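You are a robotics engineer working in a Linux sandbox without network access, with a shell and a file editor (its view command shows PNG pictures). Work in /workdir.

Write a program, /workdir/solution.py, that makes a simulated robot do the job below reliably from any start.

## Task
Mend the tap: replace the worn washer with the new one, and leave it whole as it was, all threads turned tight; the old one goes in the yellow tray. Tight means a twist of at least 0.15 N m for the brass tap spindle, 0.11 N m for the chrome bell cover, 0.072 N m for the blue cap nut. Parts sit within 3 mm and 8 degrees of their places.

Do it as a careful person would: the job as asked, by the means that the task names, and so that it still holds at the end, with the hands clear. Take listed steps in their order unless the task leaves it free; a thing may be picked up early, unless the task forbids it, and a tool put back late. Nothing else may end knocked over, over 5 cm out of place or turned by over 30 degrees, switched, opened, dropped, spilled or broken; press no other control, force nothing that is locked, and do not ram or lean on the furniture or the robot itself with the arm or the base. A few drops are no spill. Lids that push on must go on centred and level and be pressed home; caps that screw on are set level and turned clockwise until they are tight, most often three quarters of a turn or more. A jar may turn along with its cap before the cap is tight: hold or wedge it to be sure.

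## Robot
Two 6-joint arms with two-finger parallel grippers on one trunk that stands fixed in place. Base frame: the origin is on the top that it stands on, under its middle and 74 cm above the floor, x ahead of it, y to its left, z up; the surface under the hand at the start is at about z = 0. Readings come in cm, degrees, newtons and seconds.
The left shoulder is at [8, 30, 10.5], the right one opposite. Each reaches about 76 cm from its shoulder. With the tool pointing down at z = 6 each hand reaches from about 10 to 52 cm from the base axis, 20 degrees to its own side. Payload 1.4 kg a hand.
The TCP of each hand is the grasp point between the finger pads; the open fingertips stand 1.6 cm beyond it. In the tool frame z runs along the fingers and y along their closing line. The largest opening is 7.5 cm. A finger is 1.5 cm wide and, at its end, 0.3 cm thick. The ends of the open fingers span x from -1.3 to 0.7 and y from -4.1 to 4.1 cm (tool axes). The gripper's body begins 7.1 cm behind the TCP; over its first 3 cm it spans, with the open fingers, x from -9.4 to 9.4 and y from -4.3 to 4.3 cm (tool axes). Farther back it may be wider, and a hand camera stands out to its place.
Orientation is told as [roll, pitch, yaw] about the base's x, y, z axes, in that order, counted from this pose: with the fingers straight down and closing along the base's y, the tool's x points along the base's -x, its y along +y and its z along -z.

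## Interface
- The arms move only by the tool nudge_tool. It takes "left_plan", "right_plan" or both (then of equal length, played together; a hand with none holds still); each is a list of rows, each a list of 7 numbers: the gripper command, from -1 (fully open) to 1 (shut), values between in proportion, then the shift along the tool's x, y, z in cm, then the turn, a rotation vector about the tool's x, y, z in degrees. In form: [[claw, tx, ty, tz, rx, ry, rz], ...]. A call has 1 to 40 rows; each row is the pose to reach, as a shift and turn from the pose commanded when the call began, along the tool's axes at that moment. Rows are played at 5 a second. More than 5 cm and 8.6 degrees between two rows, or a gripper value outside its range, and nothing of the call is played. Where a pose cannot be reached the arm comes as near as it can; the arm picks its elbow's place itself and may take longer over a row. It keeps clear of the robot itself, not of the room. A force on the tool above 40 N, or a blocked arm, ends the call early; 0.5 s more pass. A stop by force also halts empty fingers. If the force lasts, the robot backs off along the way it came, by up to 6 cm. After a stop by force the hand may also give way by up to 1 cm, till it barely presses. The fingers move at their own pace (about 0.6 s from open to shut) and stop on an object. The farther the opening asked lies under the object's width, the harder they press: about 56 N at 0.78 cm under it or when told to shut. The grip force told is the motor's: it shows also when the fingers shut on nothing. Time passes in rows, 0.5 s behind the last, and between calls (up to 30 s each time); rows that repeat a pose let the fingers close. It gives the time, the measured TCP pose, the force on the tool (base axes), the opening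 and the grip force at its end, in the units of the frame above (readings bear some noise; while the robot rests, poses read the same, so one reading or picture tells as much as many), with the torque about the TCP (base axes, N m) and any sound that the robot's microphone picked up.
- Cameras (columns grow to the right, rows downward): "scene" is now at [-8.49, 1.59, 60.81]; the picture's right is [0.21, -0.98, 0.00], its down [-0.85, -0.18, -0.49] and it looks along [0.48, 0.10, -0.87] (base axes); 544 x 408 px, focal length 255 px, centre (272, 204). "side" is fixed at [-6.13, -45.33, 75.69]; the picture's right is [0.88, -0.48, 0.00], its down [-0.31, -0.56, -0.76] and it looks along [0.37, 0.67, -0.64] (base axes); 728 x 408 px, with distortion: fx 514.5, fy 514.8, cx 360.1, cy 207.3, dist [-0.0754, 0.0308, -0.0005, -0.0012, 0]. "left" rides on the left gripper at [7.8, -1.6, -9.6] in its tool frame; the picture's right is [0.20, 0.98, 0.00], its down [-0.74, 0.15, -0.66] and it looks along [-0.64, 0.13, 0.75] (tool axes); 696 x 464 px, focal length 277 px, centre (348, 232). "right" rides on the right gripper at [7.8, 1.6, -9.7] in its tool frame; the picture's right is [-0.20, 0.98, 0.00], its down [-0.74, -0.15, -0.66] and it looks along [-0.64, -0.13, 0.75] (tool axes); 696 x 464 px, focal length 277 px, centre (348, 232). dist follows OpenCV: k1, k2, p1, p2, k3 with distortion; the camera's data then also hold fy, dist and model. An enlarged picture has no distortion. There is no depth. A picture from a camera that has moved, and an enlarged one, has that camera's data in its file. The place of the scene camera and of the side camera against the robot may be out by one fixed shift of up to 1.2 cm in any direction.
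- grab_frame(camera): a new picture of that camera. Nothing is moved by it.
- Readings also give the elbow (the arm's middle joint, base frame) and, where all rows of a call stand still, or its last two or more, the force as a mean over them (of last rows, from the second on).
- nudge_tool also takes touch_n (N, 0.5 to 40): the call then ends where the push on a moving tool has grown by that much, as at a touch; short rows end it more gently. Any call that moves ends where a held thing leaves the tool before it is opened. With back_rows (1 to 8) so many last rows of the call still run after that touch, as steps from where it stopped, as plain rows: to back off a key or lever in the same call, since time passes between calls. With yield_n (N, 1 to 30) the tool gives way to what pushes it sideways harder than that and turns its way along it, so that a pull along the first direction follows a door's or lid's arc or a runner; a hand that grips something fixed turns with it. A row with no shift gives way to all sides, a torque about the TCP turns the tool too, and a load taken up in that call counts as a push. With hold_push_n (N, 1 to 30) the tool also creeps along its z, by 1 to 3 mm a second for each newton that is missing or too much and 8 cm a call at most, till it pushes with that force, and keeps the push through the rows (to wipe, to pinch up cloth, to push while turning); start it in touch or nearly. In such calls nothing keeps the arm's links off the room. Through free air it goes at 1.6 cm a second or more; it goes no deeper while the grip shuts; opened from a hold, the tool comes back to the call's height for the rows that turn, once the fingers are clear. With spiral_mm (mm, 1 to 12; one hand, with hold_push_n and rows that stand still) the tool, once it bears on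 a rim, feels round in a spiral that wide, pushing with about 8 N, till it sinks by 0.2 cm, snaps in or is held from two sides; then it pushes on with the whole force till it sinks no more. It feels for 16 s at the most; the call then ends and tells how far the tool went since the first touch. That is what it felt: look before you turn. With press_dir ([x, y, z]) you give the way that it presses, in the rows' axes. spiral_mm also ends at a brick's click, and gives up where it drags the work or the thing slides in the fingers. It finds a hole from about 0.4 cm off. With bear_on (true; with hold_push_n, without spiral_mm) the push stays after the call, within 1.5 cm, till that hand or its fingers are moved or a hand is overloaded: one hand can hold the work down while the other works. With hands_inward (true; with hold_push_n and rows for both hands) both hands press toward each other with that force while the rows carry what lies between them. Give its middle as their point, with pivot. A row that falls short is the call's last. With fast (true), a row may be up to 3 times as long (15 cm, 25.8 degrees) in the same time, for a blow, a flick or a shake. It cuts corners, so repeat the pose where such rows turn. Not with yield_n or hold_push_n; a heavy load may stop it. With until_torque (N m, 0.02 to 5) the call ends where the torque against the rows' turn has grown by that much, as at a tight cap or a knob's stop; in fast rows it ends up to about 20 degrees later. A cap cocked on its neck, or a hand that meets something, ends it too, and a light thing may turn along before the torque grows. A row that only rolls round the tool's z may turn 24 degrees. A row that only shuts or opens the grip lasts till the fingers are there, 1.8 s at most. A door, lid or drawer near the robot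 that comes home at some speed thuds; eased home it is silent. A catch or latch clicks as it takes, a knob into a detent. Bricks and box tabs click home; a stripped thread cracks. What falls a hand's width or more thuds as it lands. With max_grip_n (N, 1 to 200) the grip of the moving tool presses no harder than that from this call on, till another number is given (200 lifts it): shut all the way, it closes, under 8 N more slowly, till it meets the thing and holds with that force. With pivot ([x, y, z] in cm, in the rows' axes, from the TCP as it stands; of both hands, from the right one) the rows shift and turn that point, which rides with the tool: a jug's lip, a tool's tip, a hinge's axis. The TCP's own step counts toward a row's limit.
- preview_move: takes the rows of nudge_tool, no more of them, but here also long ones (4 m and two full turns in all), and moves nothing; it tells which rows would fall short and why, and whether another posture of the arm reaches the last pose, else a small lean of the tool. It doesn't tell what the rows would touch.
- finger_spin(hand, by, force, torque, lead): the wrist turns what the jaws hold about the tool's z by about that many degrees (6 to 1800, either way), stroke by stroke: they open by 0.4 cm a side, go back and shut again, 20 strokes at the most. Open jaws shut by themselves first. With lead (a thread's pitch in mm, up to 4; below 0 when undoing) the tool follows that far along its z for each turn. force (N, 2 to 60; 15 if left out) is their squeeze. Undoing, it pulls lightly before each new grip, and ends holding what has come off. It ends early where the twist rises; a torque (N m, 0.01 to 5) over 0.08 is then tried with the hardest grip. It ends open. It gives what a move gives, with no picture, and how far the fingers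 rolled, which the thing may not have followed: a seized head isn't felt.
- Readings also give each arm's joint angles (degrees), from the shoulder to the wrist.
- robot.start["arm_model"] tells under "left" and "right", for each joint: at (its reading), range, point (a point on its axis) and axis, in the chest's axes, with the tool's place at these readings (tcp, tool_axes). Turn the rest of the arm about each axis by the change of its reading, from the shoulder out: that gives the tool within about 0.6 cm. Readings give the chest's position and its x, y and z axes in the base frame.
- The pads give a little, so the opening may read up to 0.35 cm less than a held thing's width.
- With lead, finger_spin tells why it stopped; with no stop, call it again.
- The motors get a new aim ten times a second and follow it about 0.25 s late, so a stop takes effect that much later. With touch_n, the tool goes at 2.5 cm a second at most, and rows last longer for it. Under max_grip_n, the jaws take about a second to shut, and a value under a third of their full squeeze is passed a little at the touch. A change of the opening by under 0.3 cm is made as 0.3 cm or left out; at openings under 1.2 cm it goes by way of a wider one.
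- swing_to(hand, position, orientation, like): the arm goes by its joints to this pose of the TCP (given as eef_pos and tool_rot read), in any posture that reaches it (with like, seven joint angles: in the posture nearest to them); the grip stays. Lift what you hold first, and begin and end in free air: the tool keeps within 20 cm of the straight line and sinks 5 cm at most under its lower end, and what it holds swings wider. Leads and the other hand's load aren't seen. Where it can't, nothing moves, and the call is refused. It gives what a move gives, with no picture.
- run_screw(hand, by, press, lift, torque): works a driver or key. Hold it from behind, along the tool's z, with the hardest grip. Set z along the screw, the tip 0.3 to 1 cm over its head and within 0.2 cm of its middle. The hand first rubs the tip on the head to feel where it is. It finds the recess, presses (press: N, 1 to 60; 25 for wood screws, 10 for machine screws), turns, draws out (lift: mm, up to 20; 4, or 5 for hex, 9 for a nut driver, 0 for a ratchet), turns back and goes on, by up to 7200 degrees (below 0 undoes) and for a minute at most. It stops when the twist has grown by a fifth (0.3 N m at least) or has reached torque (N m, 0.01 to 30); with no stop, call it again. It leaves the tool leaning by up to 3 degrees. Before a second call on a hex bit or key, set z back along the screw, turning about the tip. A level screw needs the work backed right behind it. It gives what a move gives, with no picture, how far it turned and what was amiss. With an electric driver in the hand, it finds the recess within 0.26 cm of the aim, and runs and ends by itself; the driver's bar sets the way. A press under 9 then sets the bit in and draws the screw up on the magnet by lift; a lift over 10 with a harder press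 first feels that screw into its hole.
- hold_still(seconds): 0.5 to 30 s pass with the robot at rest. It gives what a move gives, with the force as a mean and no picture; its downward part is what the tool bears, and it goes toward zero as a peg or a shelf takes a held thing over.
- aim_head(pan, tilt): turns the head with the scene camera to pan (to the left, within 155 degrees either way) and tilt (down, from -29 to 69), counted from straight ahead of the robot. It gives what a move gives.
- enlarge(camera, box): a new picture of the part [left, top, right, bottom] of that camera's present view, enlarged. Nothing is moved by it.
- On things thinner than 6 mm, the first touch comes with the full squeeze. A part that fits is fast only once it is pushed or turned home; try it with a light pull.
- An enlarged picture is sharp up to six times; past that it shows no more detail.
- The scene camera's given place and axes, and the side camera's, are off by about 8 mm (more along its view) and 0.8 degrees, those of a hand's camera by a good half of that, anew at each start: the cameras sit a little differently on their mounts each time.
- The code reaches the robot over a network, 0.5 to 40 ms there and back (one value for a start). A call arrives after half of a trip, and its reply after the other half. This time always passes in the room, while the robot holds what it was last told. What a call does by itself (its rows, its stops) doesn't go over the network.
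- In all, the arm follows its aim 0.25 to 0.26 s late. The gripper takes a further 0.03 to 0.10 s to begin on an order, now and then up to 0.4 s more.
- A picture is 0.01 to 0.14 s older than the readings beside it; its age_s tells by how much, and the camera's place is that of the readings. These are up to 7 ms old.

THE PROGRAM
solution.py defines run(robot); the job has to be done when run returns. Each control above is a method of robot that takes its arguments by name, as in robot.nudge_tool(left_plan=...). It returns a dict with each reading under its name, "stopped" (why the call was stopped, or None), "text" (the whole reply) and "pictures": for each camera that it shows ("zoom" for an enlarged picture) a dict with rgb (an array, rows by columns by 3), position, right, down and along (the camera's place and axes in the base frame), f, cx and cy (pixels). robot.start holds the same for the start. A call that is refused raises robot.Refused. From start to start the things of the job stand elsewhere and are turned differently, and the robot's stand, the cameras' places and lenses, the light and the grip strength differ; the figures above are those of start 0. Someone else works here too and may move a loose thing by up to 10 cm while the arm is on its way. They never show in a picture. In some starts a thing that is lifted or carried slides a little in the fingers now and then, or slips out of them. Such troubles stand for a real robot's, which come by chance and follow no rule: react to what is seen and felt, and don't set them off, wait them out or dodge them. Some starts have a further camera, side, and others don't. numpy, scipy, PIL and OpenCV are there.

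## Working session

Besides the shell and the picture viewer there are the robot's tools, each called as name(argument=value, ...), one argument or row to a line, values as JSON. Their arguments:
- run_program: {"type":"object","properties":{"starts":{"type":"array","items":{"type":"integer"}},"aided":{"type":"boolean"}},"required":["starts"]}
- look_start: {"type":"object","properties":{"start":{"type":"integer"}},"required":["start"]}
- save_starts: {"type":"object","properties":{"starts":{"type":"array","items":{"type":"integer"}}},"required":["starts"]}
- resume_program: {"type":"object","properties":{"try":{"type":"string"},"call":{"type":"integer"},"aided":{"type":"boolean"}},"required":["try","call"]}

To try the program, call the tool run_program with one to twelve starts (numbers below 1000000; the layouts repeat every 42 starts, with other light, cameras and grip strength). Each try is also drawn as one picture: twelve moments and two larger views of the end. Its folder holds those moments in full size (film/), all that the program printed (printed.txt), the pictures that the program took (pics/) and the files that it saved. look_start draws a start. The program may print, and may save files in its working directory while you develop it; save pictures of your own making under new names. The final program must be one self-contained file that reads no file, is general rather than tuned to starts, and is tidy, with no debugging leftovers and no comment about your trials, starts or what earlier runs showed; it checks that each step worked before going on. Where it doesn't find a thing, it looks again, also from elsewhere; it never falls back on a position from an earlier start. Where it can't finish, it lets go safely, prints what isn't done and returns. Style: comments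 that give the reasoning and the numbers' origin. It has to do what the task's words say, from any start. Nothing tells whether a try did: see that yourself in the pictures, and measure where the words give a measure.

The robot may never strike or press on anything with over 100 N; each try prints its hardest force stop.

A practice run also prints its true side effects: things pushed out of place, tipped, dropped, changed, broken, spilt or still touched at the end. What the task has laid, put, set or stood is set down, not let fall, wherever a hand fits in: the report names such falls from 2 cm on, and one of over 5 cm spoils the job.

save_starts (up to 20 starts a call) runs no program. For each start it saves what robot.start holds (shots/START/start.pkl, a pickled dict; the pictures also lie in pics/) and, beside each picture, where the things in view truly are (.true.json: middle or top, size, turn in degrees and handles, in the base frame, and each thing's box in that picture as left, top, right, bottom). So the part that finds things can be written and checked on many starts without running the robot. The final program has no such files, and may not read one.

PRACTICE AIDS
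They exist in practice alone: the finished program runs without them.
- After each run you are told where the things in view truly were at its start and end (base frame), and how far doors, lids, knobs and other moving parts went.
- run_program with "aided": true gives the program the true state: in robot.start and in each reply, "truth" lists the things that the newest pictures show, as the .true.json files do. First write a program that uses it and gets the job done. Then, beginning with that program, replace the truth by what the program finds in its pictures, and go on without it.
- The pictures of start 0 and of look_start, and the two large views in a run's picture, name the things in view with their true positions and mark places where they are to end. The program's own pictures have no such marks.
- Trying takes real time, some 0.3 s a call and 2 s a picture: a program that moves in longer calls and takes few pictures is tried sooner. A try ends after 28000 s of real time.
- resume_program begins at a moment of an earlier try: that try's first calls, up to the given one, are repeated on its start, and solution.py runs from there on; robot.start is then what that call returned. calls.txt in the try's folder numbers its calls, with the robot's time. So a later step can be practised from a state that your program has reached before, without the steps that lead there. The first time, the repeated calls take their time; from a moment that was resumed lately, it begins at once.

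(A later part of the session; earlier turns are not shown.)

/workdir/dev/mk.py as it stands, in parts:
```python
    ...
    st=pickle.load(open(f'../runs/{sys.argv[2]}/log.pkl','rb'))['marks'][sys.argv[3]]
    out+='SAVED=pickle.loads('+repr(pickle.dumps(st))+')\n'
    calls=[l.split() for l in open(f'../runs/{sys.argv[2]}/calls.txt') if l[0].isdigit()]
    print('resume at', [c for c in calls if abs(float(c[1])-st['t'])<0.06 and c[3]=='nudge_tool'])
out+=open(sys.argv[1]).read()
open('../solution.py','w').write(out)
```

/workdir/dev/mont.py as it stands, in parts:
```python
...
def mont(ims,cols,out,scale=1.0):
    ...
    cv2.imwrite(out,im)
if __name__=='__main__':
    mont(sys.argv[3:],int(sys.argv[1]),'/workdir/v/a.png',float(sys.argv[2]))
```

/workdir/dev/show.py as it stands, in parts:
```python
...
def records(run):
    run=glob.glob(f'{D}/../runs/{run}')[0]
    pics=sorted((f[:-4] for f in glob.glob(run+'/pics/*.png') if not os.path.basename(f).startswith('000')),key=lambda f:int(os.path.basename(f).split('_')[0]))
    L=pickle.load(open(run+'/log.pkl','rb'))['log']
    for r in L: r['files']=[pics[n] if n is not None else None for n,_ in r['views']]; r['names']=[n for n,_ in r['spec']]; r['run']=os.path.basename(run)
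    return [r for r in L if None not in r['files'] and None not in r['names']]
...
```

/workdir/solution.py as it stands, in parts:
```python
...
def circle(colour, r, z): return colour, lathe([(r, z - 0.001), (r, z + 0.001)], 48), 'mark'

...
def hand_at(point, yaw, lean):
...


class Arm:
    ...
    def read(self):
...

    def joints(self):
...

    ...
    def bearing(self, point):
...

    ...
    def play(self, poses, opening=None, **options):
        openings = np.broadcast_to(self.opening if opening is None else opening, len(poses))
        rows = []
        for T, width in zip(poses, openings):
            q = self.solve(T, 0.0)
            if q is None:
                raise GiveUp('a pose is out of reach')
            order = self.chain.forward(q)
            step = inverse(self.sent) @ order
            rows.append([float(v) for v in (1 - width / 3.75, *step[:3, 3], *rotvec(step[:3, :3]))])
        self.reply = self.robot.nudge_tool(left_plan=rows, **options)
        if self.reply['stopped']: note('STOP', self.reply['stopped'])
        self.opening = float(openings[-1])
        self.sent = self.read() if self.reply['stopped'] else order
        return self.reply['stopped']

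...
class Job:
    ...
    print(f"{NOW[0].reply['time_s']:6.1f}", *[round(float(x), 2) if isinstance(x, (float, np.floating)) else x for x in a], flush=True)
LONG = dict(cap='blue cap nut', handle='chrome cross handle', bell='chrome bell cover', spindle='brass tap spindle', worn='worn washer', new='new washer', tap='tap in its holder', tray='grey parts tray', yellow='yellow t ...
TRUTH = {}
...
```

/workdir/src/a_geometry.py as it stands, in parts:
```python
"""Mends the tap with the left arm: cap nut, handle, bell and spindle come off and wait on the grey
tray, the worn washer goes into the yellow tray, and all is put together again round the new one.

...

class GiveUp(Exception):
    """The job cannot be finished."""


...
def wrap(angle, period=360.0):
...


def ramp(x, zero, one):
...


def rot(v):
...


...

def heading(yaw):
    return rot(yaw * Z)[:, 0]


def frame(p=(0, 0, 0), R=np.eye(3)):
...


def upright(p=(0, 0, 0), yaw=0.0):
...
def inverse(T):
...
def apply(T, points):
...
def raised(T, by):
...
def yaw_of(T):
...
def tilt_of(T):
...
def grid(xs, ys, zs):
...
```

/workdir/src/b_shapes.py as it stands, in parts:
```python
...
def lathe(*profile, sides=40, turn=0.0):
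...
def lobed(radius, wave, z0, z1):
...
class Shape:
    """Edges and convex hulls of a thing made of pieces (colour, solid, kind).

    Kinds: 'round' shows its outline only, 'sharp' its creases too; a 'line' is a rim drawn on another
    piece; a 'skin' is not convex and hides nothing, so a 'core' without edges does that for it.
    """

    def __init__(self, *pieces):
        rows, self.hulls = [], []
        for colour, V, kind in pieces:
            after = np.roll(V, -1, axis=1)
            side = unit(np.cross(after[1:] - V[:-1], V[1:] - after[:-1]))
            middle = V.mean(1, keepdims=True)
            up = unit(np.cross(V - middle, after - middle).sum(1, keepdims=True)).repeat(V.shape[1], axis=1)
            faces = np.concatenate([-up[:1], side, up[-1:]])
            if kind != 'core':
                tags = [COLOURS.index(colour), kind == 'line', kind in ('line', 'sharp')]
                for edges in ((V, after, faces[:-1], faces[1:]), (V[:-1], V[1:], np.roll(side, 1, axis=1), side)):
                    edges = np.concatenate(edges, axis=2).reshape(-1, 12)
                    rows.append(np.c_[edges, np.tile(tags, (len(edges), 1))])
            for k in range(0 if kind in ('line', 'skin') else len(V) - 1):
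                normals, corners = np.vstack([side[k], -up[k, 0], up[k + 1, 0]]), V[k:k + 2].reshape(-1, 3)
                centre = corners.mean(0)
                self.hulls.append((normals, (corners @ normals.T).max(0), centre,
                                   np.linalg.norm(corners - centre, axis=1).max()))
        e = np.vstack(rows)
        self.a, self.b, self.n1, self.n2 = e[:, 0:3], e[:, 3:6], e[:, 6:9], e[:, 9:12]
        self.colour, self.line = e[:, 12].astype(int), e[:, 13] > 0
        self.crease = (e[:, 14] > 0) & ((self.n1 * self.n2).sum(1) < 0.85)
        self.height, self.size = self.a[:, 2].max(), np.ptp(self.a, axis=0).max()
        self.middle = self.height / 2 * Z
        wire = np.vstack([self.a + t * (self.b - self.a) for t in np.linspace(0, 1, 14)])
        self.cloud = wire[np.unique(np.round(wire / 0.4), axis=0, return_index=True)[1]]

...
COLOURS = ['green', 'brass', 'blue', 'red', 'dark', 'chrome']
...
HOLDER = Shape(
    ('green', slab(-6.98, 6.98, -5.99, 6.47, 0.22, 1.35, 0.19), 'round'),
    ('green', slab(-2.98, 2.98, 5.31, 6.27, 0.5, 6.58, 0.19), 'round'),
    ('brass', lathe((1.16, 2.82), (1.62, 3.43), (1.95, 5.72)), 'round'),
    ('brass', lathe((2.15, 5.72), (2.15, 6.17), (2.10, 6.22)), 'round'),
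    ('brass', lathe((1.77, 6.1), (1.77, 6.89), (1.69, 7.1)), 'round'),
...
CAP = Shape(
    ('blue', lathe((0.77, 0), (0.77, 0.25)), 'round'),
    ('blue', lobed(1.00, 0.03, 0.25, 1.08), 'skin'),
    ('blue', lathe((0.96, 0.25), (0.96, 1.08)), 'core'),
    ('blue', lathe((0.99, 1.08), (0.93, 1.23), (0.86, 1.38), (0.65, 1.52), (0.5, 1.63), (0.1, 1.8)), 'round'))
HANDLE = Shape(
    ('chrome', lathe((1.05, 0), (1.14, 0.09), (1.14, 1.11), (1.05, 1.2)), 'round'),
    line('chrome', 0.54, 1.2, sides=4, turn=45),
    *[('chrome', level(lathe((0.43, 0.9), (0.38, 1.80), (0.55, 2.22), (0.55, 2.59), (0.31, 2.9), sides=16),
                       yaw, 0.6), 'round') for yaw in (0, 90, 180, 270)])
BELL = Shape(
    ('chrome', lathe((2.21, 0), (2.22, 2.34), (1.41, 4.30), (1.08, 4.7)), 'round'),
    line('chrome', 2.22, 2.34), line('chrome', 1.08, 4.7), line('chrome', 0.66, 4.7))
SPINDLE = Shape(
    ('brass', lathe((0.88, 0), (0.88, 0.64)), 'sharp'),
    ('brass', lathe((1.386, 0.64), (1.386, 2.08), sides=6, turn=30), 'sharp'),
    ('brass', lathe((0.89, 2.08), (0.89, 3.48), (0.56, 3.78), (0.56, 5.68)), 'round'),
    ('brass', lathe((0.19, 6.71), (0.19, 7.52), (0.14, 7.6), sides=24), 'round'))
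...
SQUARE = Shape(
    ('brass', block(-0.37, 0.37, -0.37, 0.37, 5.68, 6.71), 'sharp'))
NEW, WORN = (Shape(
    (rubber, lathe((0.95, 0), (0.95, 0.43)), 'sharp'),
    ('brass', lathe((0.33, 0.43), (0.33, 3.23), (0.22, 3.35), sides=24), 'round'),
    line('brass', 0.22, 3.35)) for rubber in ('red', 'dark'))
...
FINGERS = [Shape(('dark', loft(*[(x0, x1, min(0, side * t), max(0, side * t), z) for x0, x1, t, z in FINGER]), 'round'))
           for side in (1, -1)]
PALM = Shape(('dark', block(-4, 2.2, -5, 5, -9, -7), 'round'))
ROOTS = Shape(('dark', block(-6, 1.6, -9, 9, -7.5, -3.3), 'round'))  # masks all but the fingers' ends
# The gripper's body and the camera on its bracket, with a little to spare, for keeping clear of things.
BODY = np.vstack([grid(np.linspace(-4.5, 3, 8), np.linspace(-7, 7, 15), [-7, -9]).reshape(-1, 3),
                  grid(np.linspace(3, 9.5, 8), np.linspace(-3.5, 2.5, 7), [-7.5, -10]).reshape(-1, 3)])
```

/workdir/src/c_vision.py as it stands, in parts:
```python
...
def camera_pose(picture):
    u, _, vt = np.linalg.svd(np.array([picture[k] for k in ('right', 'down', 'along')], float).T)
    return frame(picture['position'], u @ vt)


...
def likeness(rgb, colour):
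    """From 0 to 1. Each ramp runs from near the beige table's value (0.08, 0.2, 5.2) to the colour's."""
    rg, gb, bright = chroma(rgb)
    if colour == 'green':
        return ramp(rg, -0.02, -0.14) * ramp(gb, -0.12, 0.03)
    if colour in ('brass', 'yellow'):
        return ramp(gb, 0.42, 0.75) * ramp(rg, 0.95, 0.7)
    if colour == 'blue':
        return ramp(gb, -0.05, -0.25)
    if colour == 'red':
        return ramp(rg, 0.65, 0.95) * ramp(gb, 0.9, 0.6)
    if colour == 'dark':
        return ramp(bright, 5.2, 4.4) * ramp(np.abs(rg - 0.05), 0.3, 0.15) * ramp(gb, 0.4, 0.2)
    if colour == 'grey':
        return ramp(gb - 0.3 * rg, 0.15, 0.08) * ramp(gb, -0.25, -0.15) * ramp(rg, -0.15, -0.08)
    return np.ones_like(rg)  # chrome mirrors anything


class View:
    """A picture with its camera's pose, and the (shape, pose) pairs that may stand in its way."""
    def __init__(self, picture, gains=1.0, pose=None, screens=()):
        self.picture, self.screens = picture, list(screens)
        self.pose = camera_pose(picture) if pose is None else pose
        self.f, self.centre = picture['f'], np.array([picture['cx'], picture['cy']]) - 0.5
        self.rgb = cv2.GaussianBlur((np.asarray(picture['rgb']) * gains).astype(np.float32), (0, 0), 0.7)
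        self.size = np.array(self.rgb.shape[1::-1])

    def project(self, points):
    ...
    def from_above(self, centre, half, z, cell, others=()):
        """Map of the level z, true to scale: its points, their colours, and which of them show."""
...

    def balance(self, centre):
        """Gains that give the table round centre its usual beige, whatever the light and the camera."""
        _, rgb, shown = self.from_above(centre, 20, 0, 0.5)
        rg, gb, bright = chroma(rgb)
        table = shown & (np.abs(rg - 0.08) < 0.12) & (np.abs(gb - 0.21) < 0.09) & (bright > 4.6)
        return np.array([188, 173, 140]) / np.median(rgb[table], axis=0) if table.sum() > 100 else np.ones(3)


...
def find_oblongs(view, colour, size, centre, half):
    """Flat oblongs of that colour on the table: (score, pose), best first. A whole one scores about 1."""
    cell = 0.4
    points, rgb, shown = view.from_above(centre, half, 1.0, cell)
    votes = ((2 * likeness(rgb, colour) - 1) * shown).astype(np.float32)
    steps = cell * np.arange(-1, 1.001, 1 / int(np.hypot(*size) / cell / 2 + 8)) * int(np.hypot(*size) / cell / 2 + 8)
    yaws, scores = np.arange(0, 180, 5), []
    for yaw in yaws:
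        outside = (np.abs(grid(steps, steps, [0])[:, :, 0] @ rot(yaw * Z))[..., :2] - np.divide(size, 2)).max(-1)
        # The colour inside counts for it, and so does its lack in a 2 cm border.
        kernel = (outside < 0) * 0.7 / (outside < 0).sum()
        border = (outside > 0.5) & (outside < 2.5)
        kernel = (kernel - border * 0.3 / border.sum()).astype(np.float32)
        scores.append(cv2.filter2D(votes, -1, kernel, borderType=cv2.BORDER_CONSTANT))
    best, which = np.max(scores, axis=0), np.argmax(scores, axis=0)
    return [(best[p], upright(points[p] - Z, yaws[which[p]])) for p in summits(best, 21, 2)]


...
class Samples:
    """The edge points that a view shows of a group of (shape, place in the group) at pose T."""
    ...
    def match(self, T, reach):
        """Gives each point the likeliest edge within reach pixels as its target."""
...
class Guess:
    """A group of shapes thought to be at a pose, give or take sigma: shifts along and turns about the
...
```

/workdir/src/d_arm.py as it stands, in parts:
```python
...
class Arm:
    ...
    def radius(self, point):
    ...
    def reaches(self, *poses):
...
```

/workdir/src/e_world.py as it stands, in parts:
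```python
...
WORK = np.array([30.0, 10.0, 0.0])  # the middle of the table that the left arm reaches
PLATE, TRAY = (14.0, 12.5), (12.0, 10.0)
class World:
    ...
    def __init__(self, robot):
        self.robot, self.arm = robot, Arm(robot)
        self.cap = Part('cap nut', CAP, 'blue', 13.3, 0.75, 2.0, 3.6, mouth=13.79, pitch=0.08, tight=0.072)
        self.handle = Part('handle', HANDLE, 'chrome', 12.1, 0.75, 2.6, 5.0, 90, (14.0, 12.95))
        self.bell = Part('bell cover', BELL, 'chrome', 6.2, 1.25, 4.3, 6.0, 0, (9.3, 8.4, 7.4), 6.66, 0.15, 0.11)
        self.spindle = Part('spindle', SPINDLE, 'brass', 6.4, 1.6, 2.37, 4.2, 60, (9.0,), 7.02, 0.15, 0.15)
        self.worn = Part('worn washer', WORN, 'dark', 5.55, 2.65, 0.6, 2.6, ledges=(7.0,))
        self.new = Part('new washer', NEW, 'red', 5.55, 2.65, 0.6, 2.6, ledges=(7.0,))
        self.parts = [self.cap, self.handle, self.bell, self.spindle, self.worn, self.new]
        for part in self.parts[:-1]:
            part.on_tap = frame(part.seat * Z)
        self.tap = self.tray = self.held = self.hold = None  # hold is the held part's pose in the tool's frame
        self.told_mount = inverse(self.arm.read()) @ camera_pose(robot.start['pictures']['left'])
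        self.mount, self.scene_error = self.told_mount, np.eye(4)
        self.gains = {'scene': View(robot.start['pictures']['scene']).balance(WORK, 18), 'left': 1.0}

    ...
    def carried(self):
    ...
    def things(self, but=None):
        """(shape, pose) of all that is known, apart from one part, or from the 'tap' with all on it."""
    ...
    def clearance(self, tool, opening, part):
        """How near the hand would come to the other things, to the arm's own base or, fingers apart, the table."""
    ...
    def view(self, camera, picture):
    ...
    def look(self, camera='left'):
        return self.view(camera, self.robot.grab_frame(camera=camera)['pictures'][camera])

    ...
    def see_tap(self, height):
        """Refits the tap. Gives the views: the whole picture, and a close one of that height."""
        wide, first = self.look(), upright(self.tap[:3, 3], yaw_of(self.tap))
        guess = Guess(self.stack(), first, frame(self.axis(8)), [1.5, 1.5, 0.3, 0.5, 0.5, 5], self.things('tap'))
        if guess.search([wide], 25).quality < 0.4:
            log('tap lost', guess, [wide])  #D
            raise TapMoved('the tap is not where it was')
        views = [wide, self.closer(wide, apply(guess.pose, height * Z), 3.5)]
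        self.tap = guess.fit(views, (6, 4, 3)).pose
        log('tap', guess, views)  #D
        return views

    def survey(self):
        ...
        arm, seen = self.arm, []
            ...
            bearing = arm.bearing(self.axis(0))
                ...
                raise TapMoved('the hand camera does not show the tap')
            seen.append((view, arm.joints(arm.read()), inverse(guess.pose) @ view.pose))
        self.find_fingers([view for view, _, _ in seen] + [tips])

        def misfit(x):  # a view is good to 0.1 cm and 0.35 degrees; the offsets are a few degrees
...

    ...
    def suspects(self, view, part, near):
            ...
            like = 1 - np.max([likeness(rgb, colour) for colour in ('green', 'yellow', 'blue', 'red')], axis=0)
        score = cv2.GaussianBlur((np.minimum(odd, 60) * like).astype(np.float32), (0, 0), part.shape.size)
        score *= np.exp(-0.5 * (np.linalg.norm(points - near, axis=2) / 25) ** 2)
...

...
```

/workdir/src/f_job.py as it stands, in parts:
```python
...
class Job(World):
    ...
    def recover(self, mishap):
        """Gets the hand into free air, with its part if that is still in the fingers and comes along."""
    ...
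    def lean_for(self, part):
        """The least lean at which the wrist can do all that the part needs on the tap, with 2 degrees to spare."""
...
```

```bash
cd /workdir/src; python3 - <<'E'
import re
def sub(f,a,b):
    s=open(f).read(); assert s.count(a)==1,(f,a,s.count(a)); open(f,'w').write(s.replace(a,b))
sub('a_geometry.py','''class GiveUp(Exception):''','''class TapMoved(Mishap):
    """The tap has to be found anew."""


class GiveUp(Exception):''')
sub('a_geometry.py','''def heading(yaw):''','''def from_axes(axes):
    """The rotation nearest to three axes, which come rounded."""
    u, _, vt = np.linalg.svd(np.array(axes, float).T)
    return u @ vt


def heading(yaw):''')
sub('a_geometry.py','''come off and wait on the grey
tray, the worn''','''come off and wait on the
table, the worn''')
sub('c_vision.py','''    u, _, vt = np.linalg.svd(np.array([picture[k] for k in ('right', 'down', 'along')], float).T)
    return frame(picture['position'], u @ vt)''','''    return frame(picture['position'], from_axes([picture[key] for key in ('right', 'down', 'along')]))''')
sub('c_vision.py','''    if colour == 'grey':
        return ramp(gb - 0.3 * rg, 0.15, 0.08) * ramp(gb, -0.25, -0.15) * ramp(rg, -0.15, -0.08)
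''','''    if colour == 'table':
        return ramp(np.abs(rg - 0.09), 0.1, 0.05) * ramp(np.abs(gb - 0.23), 0.14, 0.08) * ramp(bright, 4.2, 4.5)
''')
sub('c_vision.py','''    def balance(self, centre):''','''    def balance(self, centre, half):''')
sub('c_vision.py','''self.from_above(centre, 20, 0, 0.5)''','''self.from_above(centre, half, 0, 0.5)''')
sub('c_vision.py','''    steps = cell * np.arange(-1, 1.001, 1 / int(np.hypot(*size) / cell / 2 + 8)) * int(np.hypot(*size) / cell / 2 + 8)
''','''    reach = int((np.hypot(*size) / 2 + 3) / cell)
    steps = cell * np.arange(-reach, reach + 1)
''')
sub('b_shapes.py','''    ('blue', lobed(1.00, 0.03, 0.25, 1.08), 'skin'),
    ('blue', lathe((0.96, 0.25), (0.96, 1.08)), 'core'),
    ('blue', lathe((0.99, 1.08), (0.93, 1.23),''','''    ('blue', lathe((1.01, 0.25), (1.01, 1.08), (0.93, 1.23),''')
s=open('b_shapes.py').read()
s=re.sub(r'def lobed.*?\n\n\n','',s,flags=re.S,count=1)
open('b_shapes.py','w').write(s)
sub('b_shapes.py','''    Kinds: 'round' shows its outline only, 'sharp' its creases too; a 'line' is a rim drawn on another
    piece; a 'skin' is not convex and hides nothing, so a 'core' without edges does that for it.
''','''    Kinds: 'round' shows its outline only, 'sharp' its creases too; a 'line' is a rim drawn on another piece.
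''')
sub('b_shapes.py','''            if kind != 'core':
                tags = [COLOURS.index(colour), kind == 'line', kind in ('line', 'sharp')]
                for edges in ((V, after, faces[:-1], faces[1:]), (V[:-1], V[1:], np.roll(side, 1, axis=1), side)):
                    edges = np.concatenate(edges, axis=2).reshape(-1, 12)
                    rows.append(np.c_[edges, np.tile(tags, (len(edges), 1))])
            for k in range(0 if kind in ('line', 'skin') else len(V) - 1):''','''            tags = [COLOURS.index(colour), kind == 'line', kind != 'round']
            for edges in ((V, after, faces[:-1], faces[1:]), (V[:-1], V[1:], np.roll(side, 1, axis=1), side)):
                edges = np.concatenate(edges, axis=2).reshape(-1, 12)
                rows.append(np.c_[edges, np.tile(tags, (len(edges), 1))])
            for k in range(0 if kind == 'line' else len(V) - 1):''')
sub('b_shapes.py','''# The gripper's body and the camera on its bracket, with a little to spare, for keeping clear of things.
BODY = np.vstack([grid(np.linspace(-4.5, 3, 8), np.linspace(-7, 7, 15), [-7, -9]).reshape(-1, 3),''','''LINK = Shape(('dark', lathe((5.5, -5), (5.5, 5), sides=8), 'round'))  # a stretch of the arm
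# The gripper's body and the camera on its bracket, with a little to spare, for keeping clear of things.
BODY = np.vstack([grid(np.linspace(-4.5, 3, 8), np.linspace(-7, 7, 15), [-7, -9, -12]).reshape(-1, 3),''')
sub('e_world.py','''            seen.append((view, arm.joints(arm.read()), inverse(guess.pose) @ view.pose))
''','''            seen.append((view, arm.joints(arm.read()), inverse(guess.pose) @ view.pose))
            self.tap = upright(apply(guess.pose, 10 * Z) * [1, 1, 0], yaw_of(guess.pose))
''')
sub('e_world.py','''self.tap = self.tray = self.held = self.hold = None  # hold is the held part's pose in the tool's frame''','''self.tap = self.tray = self.square = None  # the square's pose is in the tap's frame
        self.held = self.hold = None  # a part, and its pose in the tool's frame''')
E
cat > z_debug.py <<'E'


import pickle, io, time, traceback
np.set_printoptions(precision=2, suppress=True, linewidth=220)
LOG, MARKS, NOW, COUNT, TRUTH, AXIS = [], [], [None], [0], {}, [None]
_FILE = open('out.txt', 'w')
SHAPES = dict(HOLDER=HOLDER, CAP=CAP, HANDLE=HANDLE, BELL=BELL, SPINDLE=SPINDLE, SQUARE=SQUARE, NEW=NEW, WORN=WORN, F0=FINGERS[0], F1=FINGERS[1], PALM=PALM, ROOTS=ROOTS, LINK=LINK)
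NAMES = {id(s): n for n, s in SHAPES.items()}
LONG = {'cap nut': 'blue cap nut', 'handle': 'chrome cross handle', 'bell cover': 'chrome bell cover', 'spindle': 'brass tap spindle', 'worn washer': 'worn washer', 'new washer': 'new washer'}
def now(): return NOW[0].arm.reply['time_s'] if NOW[0] else 0.0
def note(*a):
    line = ' '.join(str(x) for x in [f"{now():6.1f}", *[round(float(x), 2) if isinstance(x, (float, np.floating)) else x for x in a]])
    _FILE.write(line.replace('\n', ' ') + '\n'); _FILE.flush()
def named(group): return [(NAMES[id(s)], T) for s, T in group]
def log(tag, guess, views, part=None):
    note(tag, part.name if part else '', 'q', guess.quality, guess.x)
    LOG.append(dict(tag=tag, part=part.name if part else '', t=now(), views=[dict(n=v.picture.get('number'), pose=v.pose, gains=v.gains, screens=named(v.screens)) for v in views],
                    group=named(guess.group), first=guess.first, about=guess.about, sigma=guess.sigma, others=named(guess.others), x=guess.x, q=guess.quality))
def log_map(tag, rgb, a, b):
    im = np.clip(rgb, 0, 255).astype(np.uint8)[:, :, ::-1].copy(); im2 = im.copy(); im2[a == 0] //= 3; im2[b] = (0, 255, 0)
    cv2.imwrite(f'map_{tag}_{now():.0f}.png', np.hstack([im, im2]))
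class Counted:
    def __init__(self, robot): self.r = robot; self.start = robot.start; self.Refused = robot.Refused; learn(robot.start)
    def __getattr__(self, name):
        def call(**k):
            reply = getattr(self.r, name)(**k); learn(reply)
            if name in ('grab_frame', 'enlarge'):
                for p in reply['pictures'].values(): p['number'] = COUNT[0]; COUNT[0] += 1
            if name == 'nudge_tool':
                if reply['stopped']: note('STOP', reply['stopped'][:120])
                for word in ('thud', 'crack', 'click'):
                    if word in reply['text']: note('SOUND', word, reply['time_s'])
            return reply
        return call
def learn(r):
    for t in r.get('truth', []): TRUTH[t['name']] = t
    if AXIS[0] is None and 'blue cap nut' in TRUTH: AXIS[0] = apply(inverse(true_holder()), [*TRUTH['blue cap nut']['centre'][:2], 0])
def true_holder():
    t = TRUTH['tap in its holder']; return upright([*t['centre'][:2], 0], t['yaw'])
def check(job, part):
    t = TRUTH.get(LONG[part.name])
    if t is None or AXIS[0] is None: return
    mine = job.carried() if job.held is part else (part.pose if part.pose is not None else job.tap @ part.on_tap)
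    rel = rot([0, 0, yaw_of(job.tap) - job.arm.bearing(mine[:3, 3])])
    a = rel @ apply(inverse(job.tap) @ mine, part.shape.middle); b = rel @ (apply(inverse(true_holder()), t['centre']) - AXIS[0])
    note('   CHECK', part.name, 'err', a - b, 'true', b, 'tilt', tilt_of(mine), t['tilt'], 'yaw', wrap(yaw_of(mine) - yaw_of(job.tap)), wrap(t['yaw'] - yaw_of(true_holder())))
class Pack(pickle.Pickler):
    def persistent_id(self, o): return NAMES.get(id(o)) if isinstance(o, Shape) else ('robot' if isinstance(o, Counted) else ('class:' + o.__name__ if isinstance(o, type) and o.__name__ in ('Job', 'Arm', 'Chain', 'Part', 'Mishap', 'TapMoved') else None))
    def reducer_override(self, o):
        if type(o).__name__ in ('Job', 'Arm', 'Chain', 'Part'):
            return object.__new__, (type(o),), {k: v for k, v in vars(o).items() if k != 'reply'}
        return NotImplemented
STEP = [0]
def mark(job, name, error=None):
    if error is None: STEP[0] = [n for n, _, _ in job.steps()].index(name)
    note('MARK', len(MARKS), name, error or '')
    b = io.BytesIO(); Pack(b).dump((job, error))
    MARKS.append(dict(name=name, t=now(), step=STEP[0], state=b.getvalue(), axis=AXIS[0]))
    dump()
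def dump(): pickle.dump(dict(log=LOG, marks=MARKS), open('log.pkl', 'wb'))
SAVED = None
_Job_init = Job.__init__
def _init(self, robot):
    if SAVED is None: _Job_init(self, robot)
    else: self.robot = robot
Job.__init__ = _init
_steps = Job.steps
Job.steps = lambda self: _steps(self) if hasattr(self, 'arm') else []
def debug_start(job, steps):
    if SAVED is not None:
        robot = job.robot
        u = pickle.Unpickler(io.BytesIO(SAVED['state']))
        u.persistent_load = lambda k: robot if k == 'robot' else globals()[k[6:]] if k.startswith('class:') else SHAPES[k]
        job, error = u.load(); job.arm.reply = robot.start; AXIS[0] = SAVED['axis']; NOW[0] = job
        steps = job.steps()[SAVED['step']:]
        if error is not None:
            name, step, arguments = steps[0]; first = [error]
            def again(*a):
                if first: job.recover(first.pop())
                return step(*a)
            steps[0] = (name, again, arguments)
    NOW[0] = job
    return job, plan(job, steps)
def plan(job, steps): return steps
_run = run
def run(robot):
    t0 = time.process_time()
    try: _run(Counted(robot))
    except Exception:
        note('CRASH', traceback.format_exc()); print(traceback.format_exc()[-1500:])
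    finally: note('cpu', time.process_time() - t0); dump()
E
sed -i 's/        self.picture, self.screens = picture, list(screens)/        self.picture, self.screens = picture, list(screens)\n        self.gains = gains  #D/' c_vision.py
cat > ../dev/build.py <<'E'
"""build.py final | [extra.py] [RUN MARK]"""
import sys,glob,pickle,re,os
D=os.path.dirname(os.path.abspath(__file__))+'/..'
def source(final=False):
    files=sorted(glob.glob(D+'/src/[a-y]_*.py'))
    s='\n\n\n'.join(open(f).read().strip('\n') for f in files)+'\n'
    if final: return ''.join(l for l in s.splitlines(True) if not l.rstrip().endswith('#D'))
    return s
if __name__=='__main__':
    a=sys.argv[1:]
    if a==['final']: out=source(True)
    else:
        out=source()+open(D+'/src/z_debug.py').read()
        if a and a[0].endswith('.py'): out+=open(a.pop(0)).read()
        if a:
            run=glob.glob(f'{D}/runs/{a[0]}')[0]
            m=pickle.load(open(run+'/log.pkl','rb'))['marks'][int(a[1])]
            out+='SAVED=pickle.loads('+repr(pickle.dumps(m))+')\n'
            calls=[l.split() for l in open(run+'/calls.txt') if l[0].isdigit()]
            print(m['name'],m['t'],'resume at',[c for c in calls if abs(float(c[1])-m['t'])<0.06 and c[3]=='nudge_tool'])
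    compile(out,'solution.py','exec'); open(D+'/solution.py','w').write(out); print(len(out.splitlines()),'lines')
E
cat > ../dev/lib.py <<'E'
"""offline access to the program's code and to logged fits"""
import sys,os,glob,pickle,json,time
sys.path.insert(0,os.path.dirname(os.path.abspath(__file__)))
from build import source,D
from mont import mont
exec(compile(source(),'<solution>','exec'))
np.set_printoptions(precision=2, suppress=True, linewidth=200)
SHAPES = dict(HOLDER=HOLDER, CAP=CAP, HANDLE=HANDLE, BELL=BELL, SPINDLE=SPINDLE, SQUARE=SQUARE, NEW=NEW, WORN=WORN, F0=FINGERS[0], F1=FINGERS[1], PALM=PALM, ROOTS=ROOTS, LINK=LINK)
def note(*a): pass
def log(*a): pass
def log_map(*a): pass
def load(f):
    d=json.load(open(f+'.json')); d={k:np.array(v) if isinstance(v,list) else v for k,v in d.items()}
    d['rgb']=cv2.imread(f+'.png')[:,:,::-1].copy(); return d
def truth(s):
    d={}
    for c in ('scene','left','right','side'):
        f=f'{D}/shots/{s}/pics/000_{c}.true.json'
        if os.path.exists(f): d.update({t['name']:t for t in json.load(open(f))['things']})
    return d
def pics(run): return sorted((f[:-4] for f in glob.glob(run+'/pics/*.png') if not os.path.basename(f).startswith('000')),key=lambda f:int(os.path.basename(f).split('_')[0]))
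def records(pattern):
    out=[]
    for run in sorted(glob.glob(f'{D}/runs/{pattern}')):
        if not os.path.exists(run+'/log.pkl'): continue
        P=pics(run)
        for r in pickle.load(open(run+'/log.pkl','rb'))['log']:
            r['run']=os.path.basename(run); r['files']=[P[v['n']] for v in r['views']]; out.append(r)
    return out
def shaped(g,S=None): return [((S or SHAPES)[n],T) for n,T in g]
def views_of(r,S=None): return [View(load(f),v['gains'],v['pose'],shaped(v['screens'],S)) for f,v in zip(r['files'],r['views'])]
def guess_of(r,S=None):
    g=Guess(shaped(r['group'],S),r['first'],r['about'],r['sigma'],shaped(r['others'],S)); g.x=r['x'].copy(); g.quality=r['q']; return g
def draw(v,g,text=''):
    im=np.asarray(v.picture['rgb'])[:,:,::-1].copy(); s=Samples(v,g.group,g.pose,g.others,4)
    if len(s.local):
        s.match(g.pose,3); e=s.error(g.pose)
        for p,ok in zip(v.project(apply(g.pose,s.local)),(np.abs(e)<1.2)&(s.weight>0.01)): cv2.circle(im,tuple(np.round(p*16).astype(int)),20,(0,255,0) if ok else (0,0,255),-1,cv2.LINE_AA,4)
    cv2.putText(im,text,(4,20),0,.7,(255,0,255),2); return im
def overlay(r,k=-1): return draw(views_of(r)[k],guess_of(r),f"{r['run']} t{r['t']:.0f} {r['tag']} {r['part'][:7]} q{r['q']:.2f}")
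if __name__=='__main__':
    # lib.py COLS SCALE run:tag[:part[:t0[:t1[:view]]]]
    ims=[]
    for a in sys.argv[3:]:
        run,tag,part,t0,t1,k=(a.split(':')+['']*4)[:6]
        lo=float(t0 or 0); hi=float(t1) if t1 else (lo+0.5 if t0 else 1e9)
        ims+=[overlay(r,int(k or -1)) for r in records(run) if r['tag'].startswith(tag) and r['part'].startswith(part) and lo-0.5<=r['t']<=hi]
    print(len(ims)); mont(ims[:30],int(sys.argv[1]),D+'/v/a.png',float(sys.argv[2]))
E
cd ..; python3 dev/build.py; cat > /tmp/t1.py <<'E'
import sys; sys.path.insert(0,'/workdir/dev')
from lib import *
class R: pass
bad=0
for s in range(0,44,1):
    r=R(); r.start=pickle.load(open(f'/workdir/shots/{s}/start.pkl','rb')); t=truth(s)
    j=Job(r); t0=time.time()
    v=j.view('scene',r.start['pictures']['scene'])
    g=find_oblongs(v,'green',PLATE,WORK,32); y=find_oblongs(v,'yellow',TRAY,WORK+[0,-15,0],30)
    j.tap=upright([*t['blue cap nut']['centre'][:2],0],t['tap in its holder']['yaw']); j.tray=upright([*t['yellow tray']['centre'][:2],0])
    leans=[j.lean_for(p) for p in j.parts]
    j.new.pose=upright([*t['new washer']['centre'][:2],0.5]); c=apply(j.new.pose,2.65*Z); b=j.arm.bearing(c)
    cl=[round(j.clearance(T,2.6,j.new),1) if j.arm.reaches(T,raised(T,3)) else None for T in [hand_at(c,b+k,leans[-1]) for k in (0,30,-30,60,-60,90,-90)]]
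    print(s,'r',round(j.arm.radius(j.tap[:3,3])),[round(a,2) for a,_ in g],(g[0][1][:2,3]-t['tap in its holder']['centre'][:2]).round(1),round(wrap(yaw_of(g[0][1])-t['tap in its holder']['yaw'],90)),[round(a,2) for a,_ in y],(y[0][1][:2,3]-t['yellow tray']['centre'][:2]).round(1),leans,round(j.arm.radius(c)),cl if cl[0] is None or cl[0]<1.5 else '',round(time.time()-t0,1))
E
python3 /tmp/t1.py 2>&1 | sed 's/np.float32//g;s/np.float64//g'
```

```text
1502 lines
0 r 28 [(0.47), (0.14)] [ 1.  -0.5] 0 [(0.98), (0.01)] [ 0.4 -0.8] [12, 12, 12, 12, 14, 14] 23  0.2
1 r 31 [(0.54), (0.14)] [ 1. -0.] -2 [(0.98)] [ 0.8 -0.1] [12, 12, 12, 12, 16, 16] 23  0.2
2 r 31 [(0.55), (0.14)] [0.1 0.9] 0 [(0.95)] [-0.5  1.3] [12, 12, 12, 12, 22, 16] 26  0.3
3 r 28 [(0.62), (0.14)] [-0.1 -1. ] -1 [(0.99)] [ 0.3 -1.4] [12, 12, 12, 12, 14, 14] 20  0.2
4 r 40 [(0.45), (0.15)] [-0.2  0.2] 0 [(0.96)] [-0.   0.6] [20, 20, 20, 22, 24, 24] 20 [(1.3), (3.0), (2.1), (4.9), (4.9), (6.7), (6.7)] 0.3
5 r 35 [(0.63), (0.14)] [ 1.6 -0.2] -1 [(0.96)] [ 2.2 -1.4] [12, 12, 14, 16, 36, 18] 25  0.3
6 r 27 [(0.61), (0.18)] [0.1 0.4] 1 [(0.98)] [0.4 0.3] [12, 12, 12, 12, 14, 14] 21  0.2
7 r 27 [(0.58), (0.14)] [-0.7  0.9] 0 [(0.95)] [-0.9  1.4] [12, 12, 12, 12, 14, 14] 25  0.2
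8 r 39 [(0.52), (0.14)] [ 0.7 -0.9] 3 [(0.94)] [ 0.7 -0.7] [16, 18, 18, 20, 38, 22] 25  0.3
9 r 28 [(0.62), (0.14)] [ 0.6 -0. ] 2 [(0.98)] [ 0.9 -0.4] [12, 12, 12, 12, 18, 14] 21  0.2
10 r 27 [(0.47), (0.14)] [-1. -1.] -2 [(0.95)] [-1.9  0.2] [12, 12, 12, 12, 28, 14] 21  0.3
11 r 37 [(0.52), (0.15)] [0.3 0.7] -3 [(0.95), (0.09)] [-0.   0.4] [14, 16, 16, 18, 20, 20] 29  0.2
12 r 24 [(0.55), (0.14)] [ 1.2 -2.1] 1 [(0.97)] [ 1.3 -2.4] [12, 12, 12, 12, 14, 14] 21  0.2
13 r 40 [(0.41), (0.14)] [-1.2 -0.1] -5 [(0.94)] [-1.  1.] [18, 18, 20, 20, 24, 24] 38  0.3
14 r 37 [(0.42), (0.14)] [-1.1 -0.9] -2 [(0.96)] [-1.  -0.1] [12, 16, 16, 18, 20, 20] 26  0.3
15 r 27 [(0.54), (0.14)] [ 0.3 -0.2] 2 [(0.95)] [ 0.5 -0.5] [12, 12, 12, 12, 30, 14] 19 [(1.4), (2.6), (1.8), (4.3), (4.3), (6.2), (6.2)] 0.3
16 r 38 [(0.55), (0.15)] [ 1.2 -0. ] -1 [(0.99), (0.03)] [ 0.7 -0.4] [16, 16, 18, 18, 22, 22] 24  0.3
17 r 22 [(0.65), (0.15)] [ 0.8 -0.6] 1 [(0.98), (0.1)] [ 1.1 -1. ] [12, 12, 12, 12, 16, 16] 22  0.2
18 r 29 [(0.64), (0.22)] [0.6 1.1] 4 [(0.99)] [0.4 0.8] [12, 12, 12, 12, 14, 14] 17 [(-0.4), (1.0), (0.2), (2.5), (2.5), (4.4), (4.4)] 0.2
19 r 33 [(0.63), (0.14)] [-0.5  0.3] 0 [(0.98)] [-0.5 -0.1] [12, 12, 12, 14, 16, 16] 25  0.2
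20 r 32 [(0.62), (0.14)] [ 0.9 -0.5] 0 [(0.96)] [ 0.4 -0.4] [12, 12, 12, 12, 18, 16] 26  0.2
21 r 29 [(0.61), (0.15)] [2.3 0.4] 3 [(0.98)] [2.6 0.1] [12, 12, 12, 12, 14, 14] 22  0.2
22 r 30 [(0.57), (0.14)] [-0.7 -0.9] 2 [(0.94)] [-0.9 -0.7] [12, 12, 12, 12, 20, 16] 25  0.3
23 r 37 [(0.58), (0.14)] [1. 1.] -1 [(0.96), (0.1)] [0.8 1.1] [14, 16, 16, 18, 24, 20] 24  0.3
24 r 30 [(0.58), (0.14)] [1.3 0.1] 2 [(0.97)] [ 1.2 -0. ] [12, 12, 12, 12, 18, 16] 20  0.2
25 r 30 [(0.61), (0.14)] [ 1.4 -0.6] -2 [(0.98)] [ 1.2 -0.9] [12, 12, 12, 12, 16, 16] 26  0.2
26 r 40 [(0.45), (0.14)] [0.1 0.4] 0 [(0.96)] [-0.3  0.8] [20, 20, 20, 22, 30, 24] 25  0.3
27 r 42 [(0.52), (0.14)] [ 1.1 -0.6] -1 [(0.98)] [ 1.  -0.6] [24, 22, 24, 24, 30, 26] 20 [(0.8), (2.6), (1.8), (4.6), (4.6), (6.3), (6.3)] 0.4
28 r 41 [(0.58), (0.14)] [-1.2 -0.8] 0 [(0.97), (0.1)] [-1.1 -0.4] [22, 20, 22, 22, 26, 26] 26  0.3
29 r 31 [(0.58), (0.15)] [-1.1  0.9] -1 [(0.96), (0.1)] [-1.6  1. ] [12, 12, 12, 12, 16, 16] 15 [(-3.0), (-0.9), (-1.9), (0.1), (0.1), (2.0), (2.0)] 0.2
30 r 36 [(0.58), (0.14)] [ 0.1 -0.7] 1 [(0.97)] [ 0.1 -1. ] [12, 14, 16, 16, 20, 20] 25  0.2
31 r 34 [(0.5), (0.14)] [2.5 0.5] 0 [(0.97)] [ 2.4 -0.7] [12, 12, 14, 14, 18, 18] 26  0.2
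32 r 37 [(0.59), (0.14)] [-0.8 -0.2] -3 [(0.99)] [-0.6 -0.4] [12, 16, 16, 18, 20, 20] 21  0.3
33 r 23 [(0.65), (0.14)] [0.8 0.8] 0 [(0.97)] [1.5 0.1] [12, 12, 12, 12, 16, 16] 26  0.2
34 r 29 [(0.48), (0.14)] [0.4 0.5] 2 [(0.98)] [ 0.8 -0.6] [12, 12, 12, 12, 16, 14] 18 [(0.1), (1.4), (0.5), (3.0), (3.0), (4.9), (4.9)] 0.2
35 r 37 [(0.65), (0.14)] [2.  0.4] -1 [(0.97)] [ 2.  -0.7] [14, 16, 16, 18, 20, 20] 25  0.3
36 r 36 [(0.53), (0.15)] [-0.1  1.6] 1 [(0.99)] [-0.3  1.4] [12, 14, 16, 16, 20, 20] 29  0.2
37 r 39 [(0.53), (0.14)] [0.9 0.7] -4 [(0.99), (0.02)] [1.1 0.5] [18, 18, 20, 20, 22, 22] 26  0.3
38 r 36 [(0.62), (0.14)] [ 1.4 -0. ] 1 [(0.98)] [ 1.1 -0.4] [12, 14, 16, 16, 28, 20] 20 [(1.2), (2.7), (1.8), (4.5), (4.5), (6.8), (6.8)] 0.3
39 r 35 [(0.51), (0.14)] [ 2.  -0.8] 4 [(0.95)] [ 1.9 -1.3] [12, 14, 14, 16, 18, 18] 39  0.2
40 r 29 [(0.53), (0.14)] [ 0.2 -1.4] -2 [(0.95)] [-0.2 -1.7] [12, 12, 12, 12, 14, 14] 20  0.2
41 r 31 [(0.58), (0.14)] [-1.4  0.7] 2 [(0.97)] [-1.4  0.7] [12, 12, 12, 12, 16, 16] 28  0.2
42 r 28 [(0.5), (0.15)] [-0.2  0.7] 0 [(0.98)] [-0.4  0.8] [12, 12, 12, 12, 14, 14] 23  0.2
43 r 31 [(0.59), (0.14)] [ 1.8 -0. ] -2 [(0.97)] [ 2.  -0.5] [12, 12, 12, 12, 16, 16] 23  0.2
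```

run_program(
  starts=[4,9,13,29],
  aided=true,
)

```text
start 4: the program ran to its end; ended at 446 s after 349 calls; force stops 0; side effects: none; picture: runs/025_start4/film.png
truly, at the start (base frame, cm): tap in its holder middle [36.2, 3.8, 3.6], turned -130.0 degrees; new washer middle [26.4, 30.1, 2.2], turned -78.0 degrees; chrome cross handle middle [36.3, 3.7, 12.7], turned -130.0 degrees; chrome bell cover middle [36.3, 3.7, 8.6], turned -130.0 degrees; blue cap nut middle [36.3, 3.7, 14.2], turned -130.0 degrees; canilla scrap top [30.8, -16.0, 0.4], turned -54.0 degrees; grey parts tray middle [32.2, 36.5, 0.9], turned -78.0 degrees; yellow tray middle [30.8, -16.0, 0.9], turned -54.0 degrees; tap leaflet middle [58.5, 9.5, 13.3], turned -90.0 degrees
truly, at the end (base frame, cm): tap in its holder middle [36.2, 3.8, 3.6], turned -130.0 degrees; new washer middle [26.4, 30.1, 2.2], turned -78.0 degrees; chrome cross handle middle [30.8, 13.4, 0.6], turned -170.0 degrees; brass tap spindle middle [37.6, 17.8, 3.8], turned -52.0 degrees; chrome bell cover middle [26.5, -5.4, 2.4], turned -96.0 degrees; blue cap nut middle [27.5, 5.0, 0.9], turned -86.0 degrees; worn washer middle [30.3, -14.7, 2.1], turned -150.0 degrees; canilla scrap top [30.8, -16.0, 0.4], turned -54.0 degrees; grey parts tray middle [32.2, 36.5, 0.9], turned -78.0 degrees; yellow tray middle [30.8, -16.0, 0.9], turned -54.0 degrees; tap leaflet middle [58.5, 9.5, 13.3], turned -90.0 degrees
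Trying again: the cap nut is not where it was.
Trying again: the hand did not get to its place.
Trying again: the hand did not get to its place.
Trying again: the worn washer is not where it was.
Giving up: the worn washer is nowhere to be seen. Not done: put the worn washer in the yellow tray; fit the new washer; fit the spindle; fit the bell cover; fit the handle; fit the cap nut; take the hand away.

start 9: the program ran to its end; ended at 39 s after 51 calls; force stops 0; side effects: none; picture: runs/025_start9/film.png
truly, at the start (base frame, cm): tap in its holder middle [18.6, 5.2, 3.6], turned -77.0 degrees; new washer middle [26.8, 31.7, 2.2], turned -86.0 degrees; chrome cross handle middle [18.8, 5.2, 12.7], turned -77.0 degrees; brass tap spindle middle [18.8, 5.2, 10.2], turned -77.0 degrees; chrome bell cover middle [18.8, 5.2, 8.6], turned -77.0 degrees; blue cap nut middle [18.8, 5.2, 14.2], turned -77.0 degrees; canilla scrap top [33.1, -15.8, 0.4], turned -66.0 degrees; grey parts tray middle [33.5, 37.2, 0.9], turned -86.0 degrees; yellow tray middle [33.1, -15.8, 0.9], turned -66.0 degrees; tap leaflet middle [58.5, 9.5, 13.3], turned -90.0 degrees
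truly, at the end (base frame, cm): tap in its holder middle [18.6, 5.2, 3.6], turned -77.0 degrees; new washer middle [26.8, 31.7, 2.2], turned -86.0 degrees; chrome cross handle middle [18.8, 5.2, 12.7], turned -77.0 degrees; brass tap spindle middle [18.8, 5.2, 10.2], turned -77.0 degrees; chrome bell cover middle [18.8, 5.2, 8.6], turned -77.0 degrees; blue cap nut middle [18.8, 5.2, 14.2], turned -77.0 degrees; canilla scrap top [33.1, -15.8, 0.4], turned -66.0 degrees; grey parts tray middle [33.5, 37.2, 0.9], turned -86.0 degrees; yellow tray middle [33.1, -15.8, 0.9], turned -66.0 degrees; tap leaflet middle [58.5, 9.5, 13.3], turned -90.0 degrees
Giving up: the new washer is nowhere to be seen. Not done: look the things over; take off the cap nut; take off the handle; take off the bell cover; take off the spindle; put the worn washer in the yellow tray; fit the new washer; fit the spindle; fit the bell cover; fit the handle; fit the cap nut; take the hand away.

start 13: the program ran to its end; ended at 421 s after 328 calls; force stops 0; side effects: none; picture: runs/025_start13/film.png
truly, at the start (base frame, cm): tap in its holder middle [38.8, 8.1, 3.6], turned -155.0 degrees; new washer middle [44.3, 30.1, 2.2], turned -133.0 degrees; chrome cross handle middle [38.9, 7.9, 12.7], turned -155.0 degrees; chrome bell cover middle [38.9, 7.9, 8.6], turned -155.0 degrees; blue cap nut middle [38.9, 7.9, 14.2], turned -155.0 degrees; canilla scrap top [23.8, -8.8, 0.4], turned -141.0 degrees; grey parts tray middle [52.9, 29.0, 0.9], turned -133.0 degrees; tap leaflet middle [54.4, -6.4, 13.3], turned -133.0 degrees; yellow tray middle [23.8, -8.8, 0.9], turned -141.0 degrees
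truly, at the end (base frame, cm): tap in its holder middle [38.8, 8.1, 3.6], turned -155.0 degrees; new washer middle [44.3, 30.1, 2.2], turned -133.0 degrees; chrome cross handle middle [25.8, 5.9, 0.6], turned 175.0 degrees; brass tap spindle middle [31.4, 25.5, 3.8], turned -99.0 degrees; chrome bell cover middle [25.9, 14.7, 2.4], turned -109.0 degrees; blue cap nut middle [33.5, 17.8, 0.9], turned -89.0 degrees; worn washer middle [23.5, -8.1, 2.1], turned 173.0 degrees; canilla scrap top [23.8, -8.8, 0.4], turned -141.0 degrees; grey parts tray middle [52.9, 29.0, 0.9], turned -133.0 degrees; yellow tray middle [23.8, -8.8, 0.9], turned -141.0 degrees; tap leaflet middle [54.4, -6.4, 13.3], turned -133.0 degrees
Trying again: the worn washer is not where it was.
Giving up: the worn washer is nowhere to be seen. Not done: put the worn washer in the yellow tray; fit the new washer; fit the spindle; fit the bell cover; fit the handle; fit the cap nut; take the hand away.

start 29: the program ran to its end; ended at 51 s after 63 calls; force stops 0; side effects: none; picture: runs/025_start29/film.png
truly, at the start (base frame, cm): tap in its holder middle [35.1, 19.9, 3.6], turned -94.0 degrees; new washer middle [20.0, 35.5, 2.2], turned -90.0 degrees; chrome cross handle middle [35.2, 19.9, 12.7], turned -94.0 degrees; brass tap spindle middle [35.2, 19.9, 10.2], turned -94.0 degrees; chrome bell cover middle [35.2, 19.9, 8.6], turned -94.0 degrees; blue cap nut middle [35.2, 19.9, 14.2], turned -94.0 degrees; canilla scrap top [28.8, -1.6, 0.4], turned -99.0 degrees; grey parts tray middle [27.0, 40.5, 0.9], turned -90.0 degrees; tap leaflet middle [53.5, 14.5, 13.3], turned -90.0 degrees; yellow tray middle [28.8, -1.6, 0.9], turned -99.0 degrees
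truly, at the end (base frame, cm): tap in its holder middle [35.1, 19.9, 3.6], turned -94.0 degrees; new washer middle [20.0, 35.5, 2.2], turned -90.0 degrees; chrome cross handle middle [35.2, 19.9, 12.7], turned -94.0 degrees; brass tap spindle middle [35.2, 19.9, 10.2], turned -94.0 degrees; chrome bell cover middle [35.2, 19.9, 8.6], turned -94.0 degrees; blue cap nut middle [35.2, 19.9, 14.2], turned -94.0 degrees; canilla scrap top [28.8, -1.6, 0.4], turned -99.0 degrees; grey parts tray middle [27.0, 40.5, 0.9], turned -90.0 degrees; tap leaflet middle [53.5, 14.5, 13.3], turned -90.0 degrees; yellow tray middle [28.8, -1.6, 0.9], turned -99.0 degrees
Trying again: the hand camera does not show the tap.
Giving up: the new washer is nowhere to be seen. Not done: look the things over; take off the cap nut; take off the handle; take off the bell cover; take off the spindle; put the worn washer in the yellow tray; fit the new washer; fit the spindle; fit the bell cover; fit the handle; fit the cap nut; take the hand away.
```

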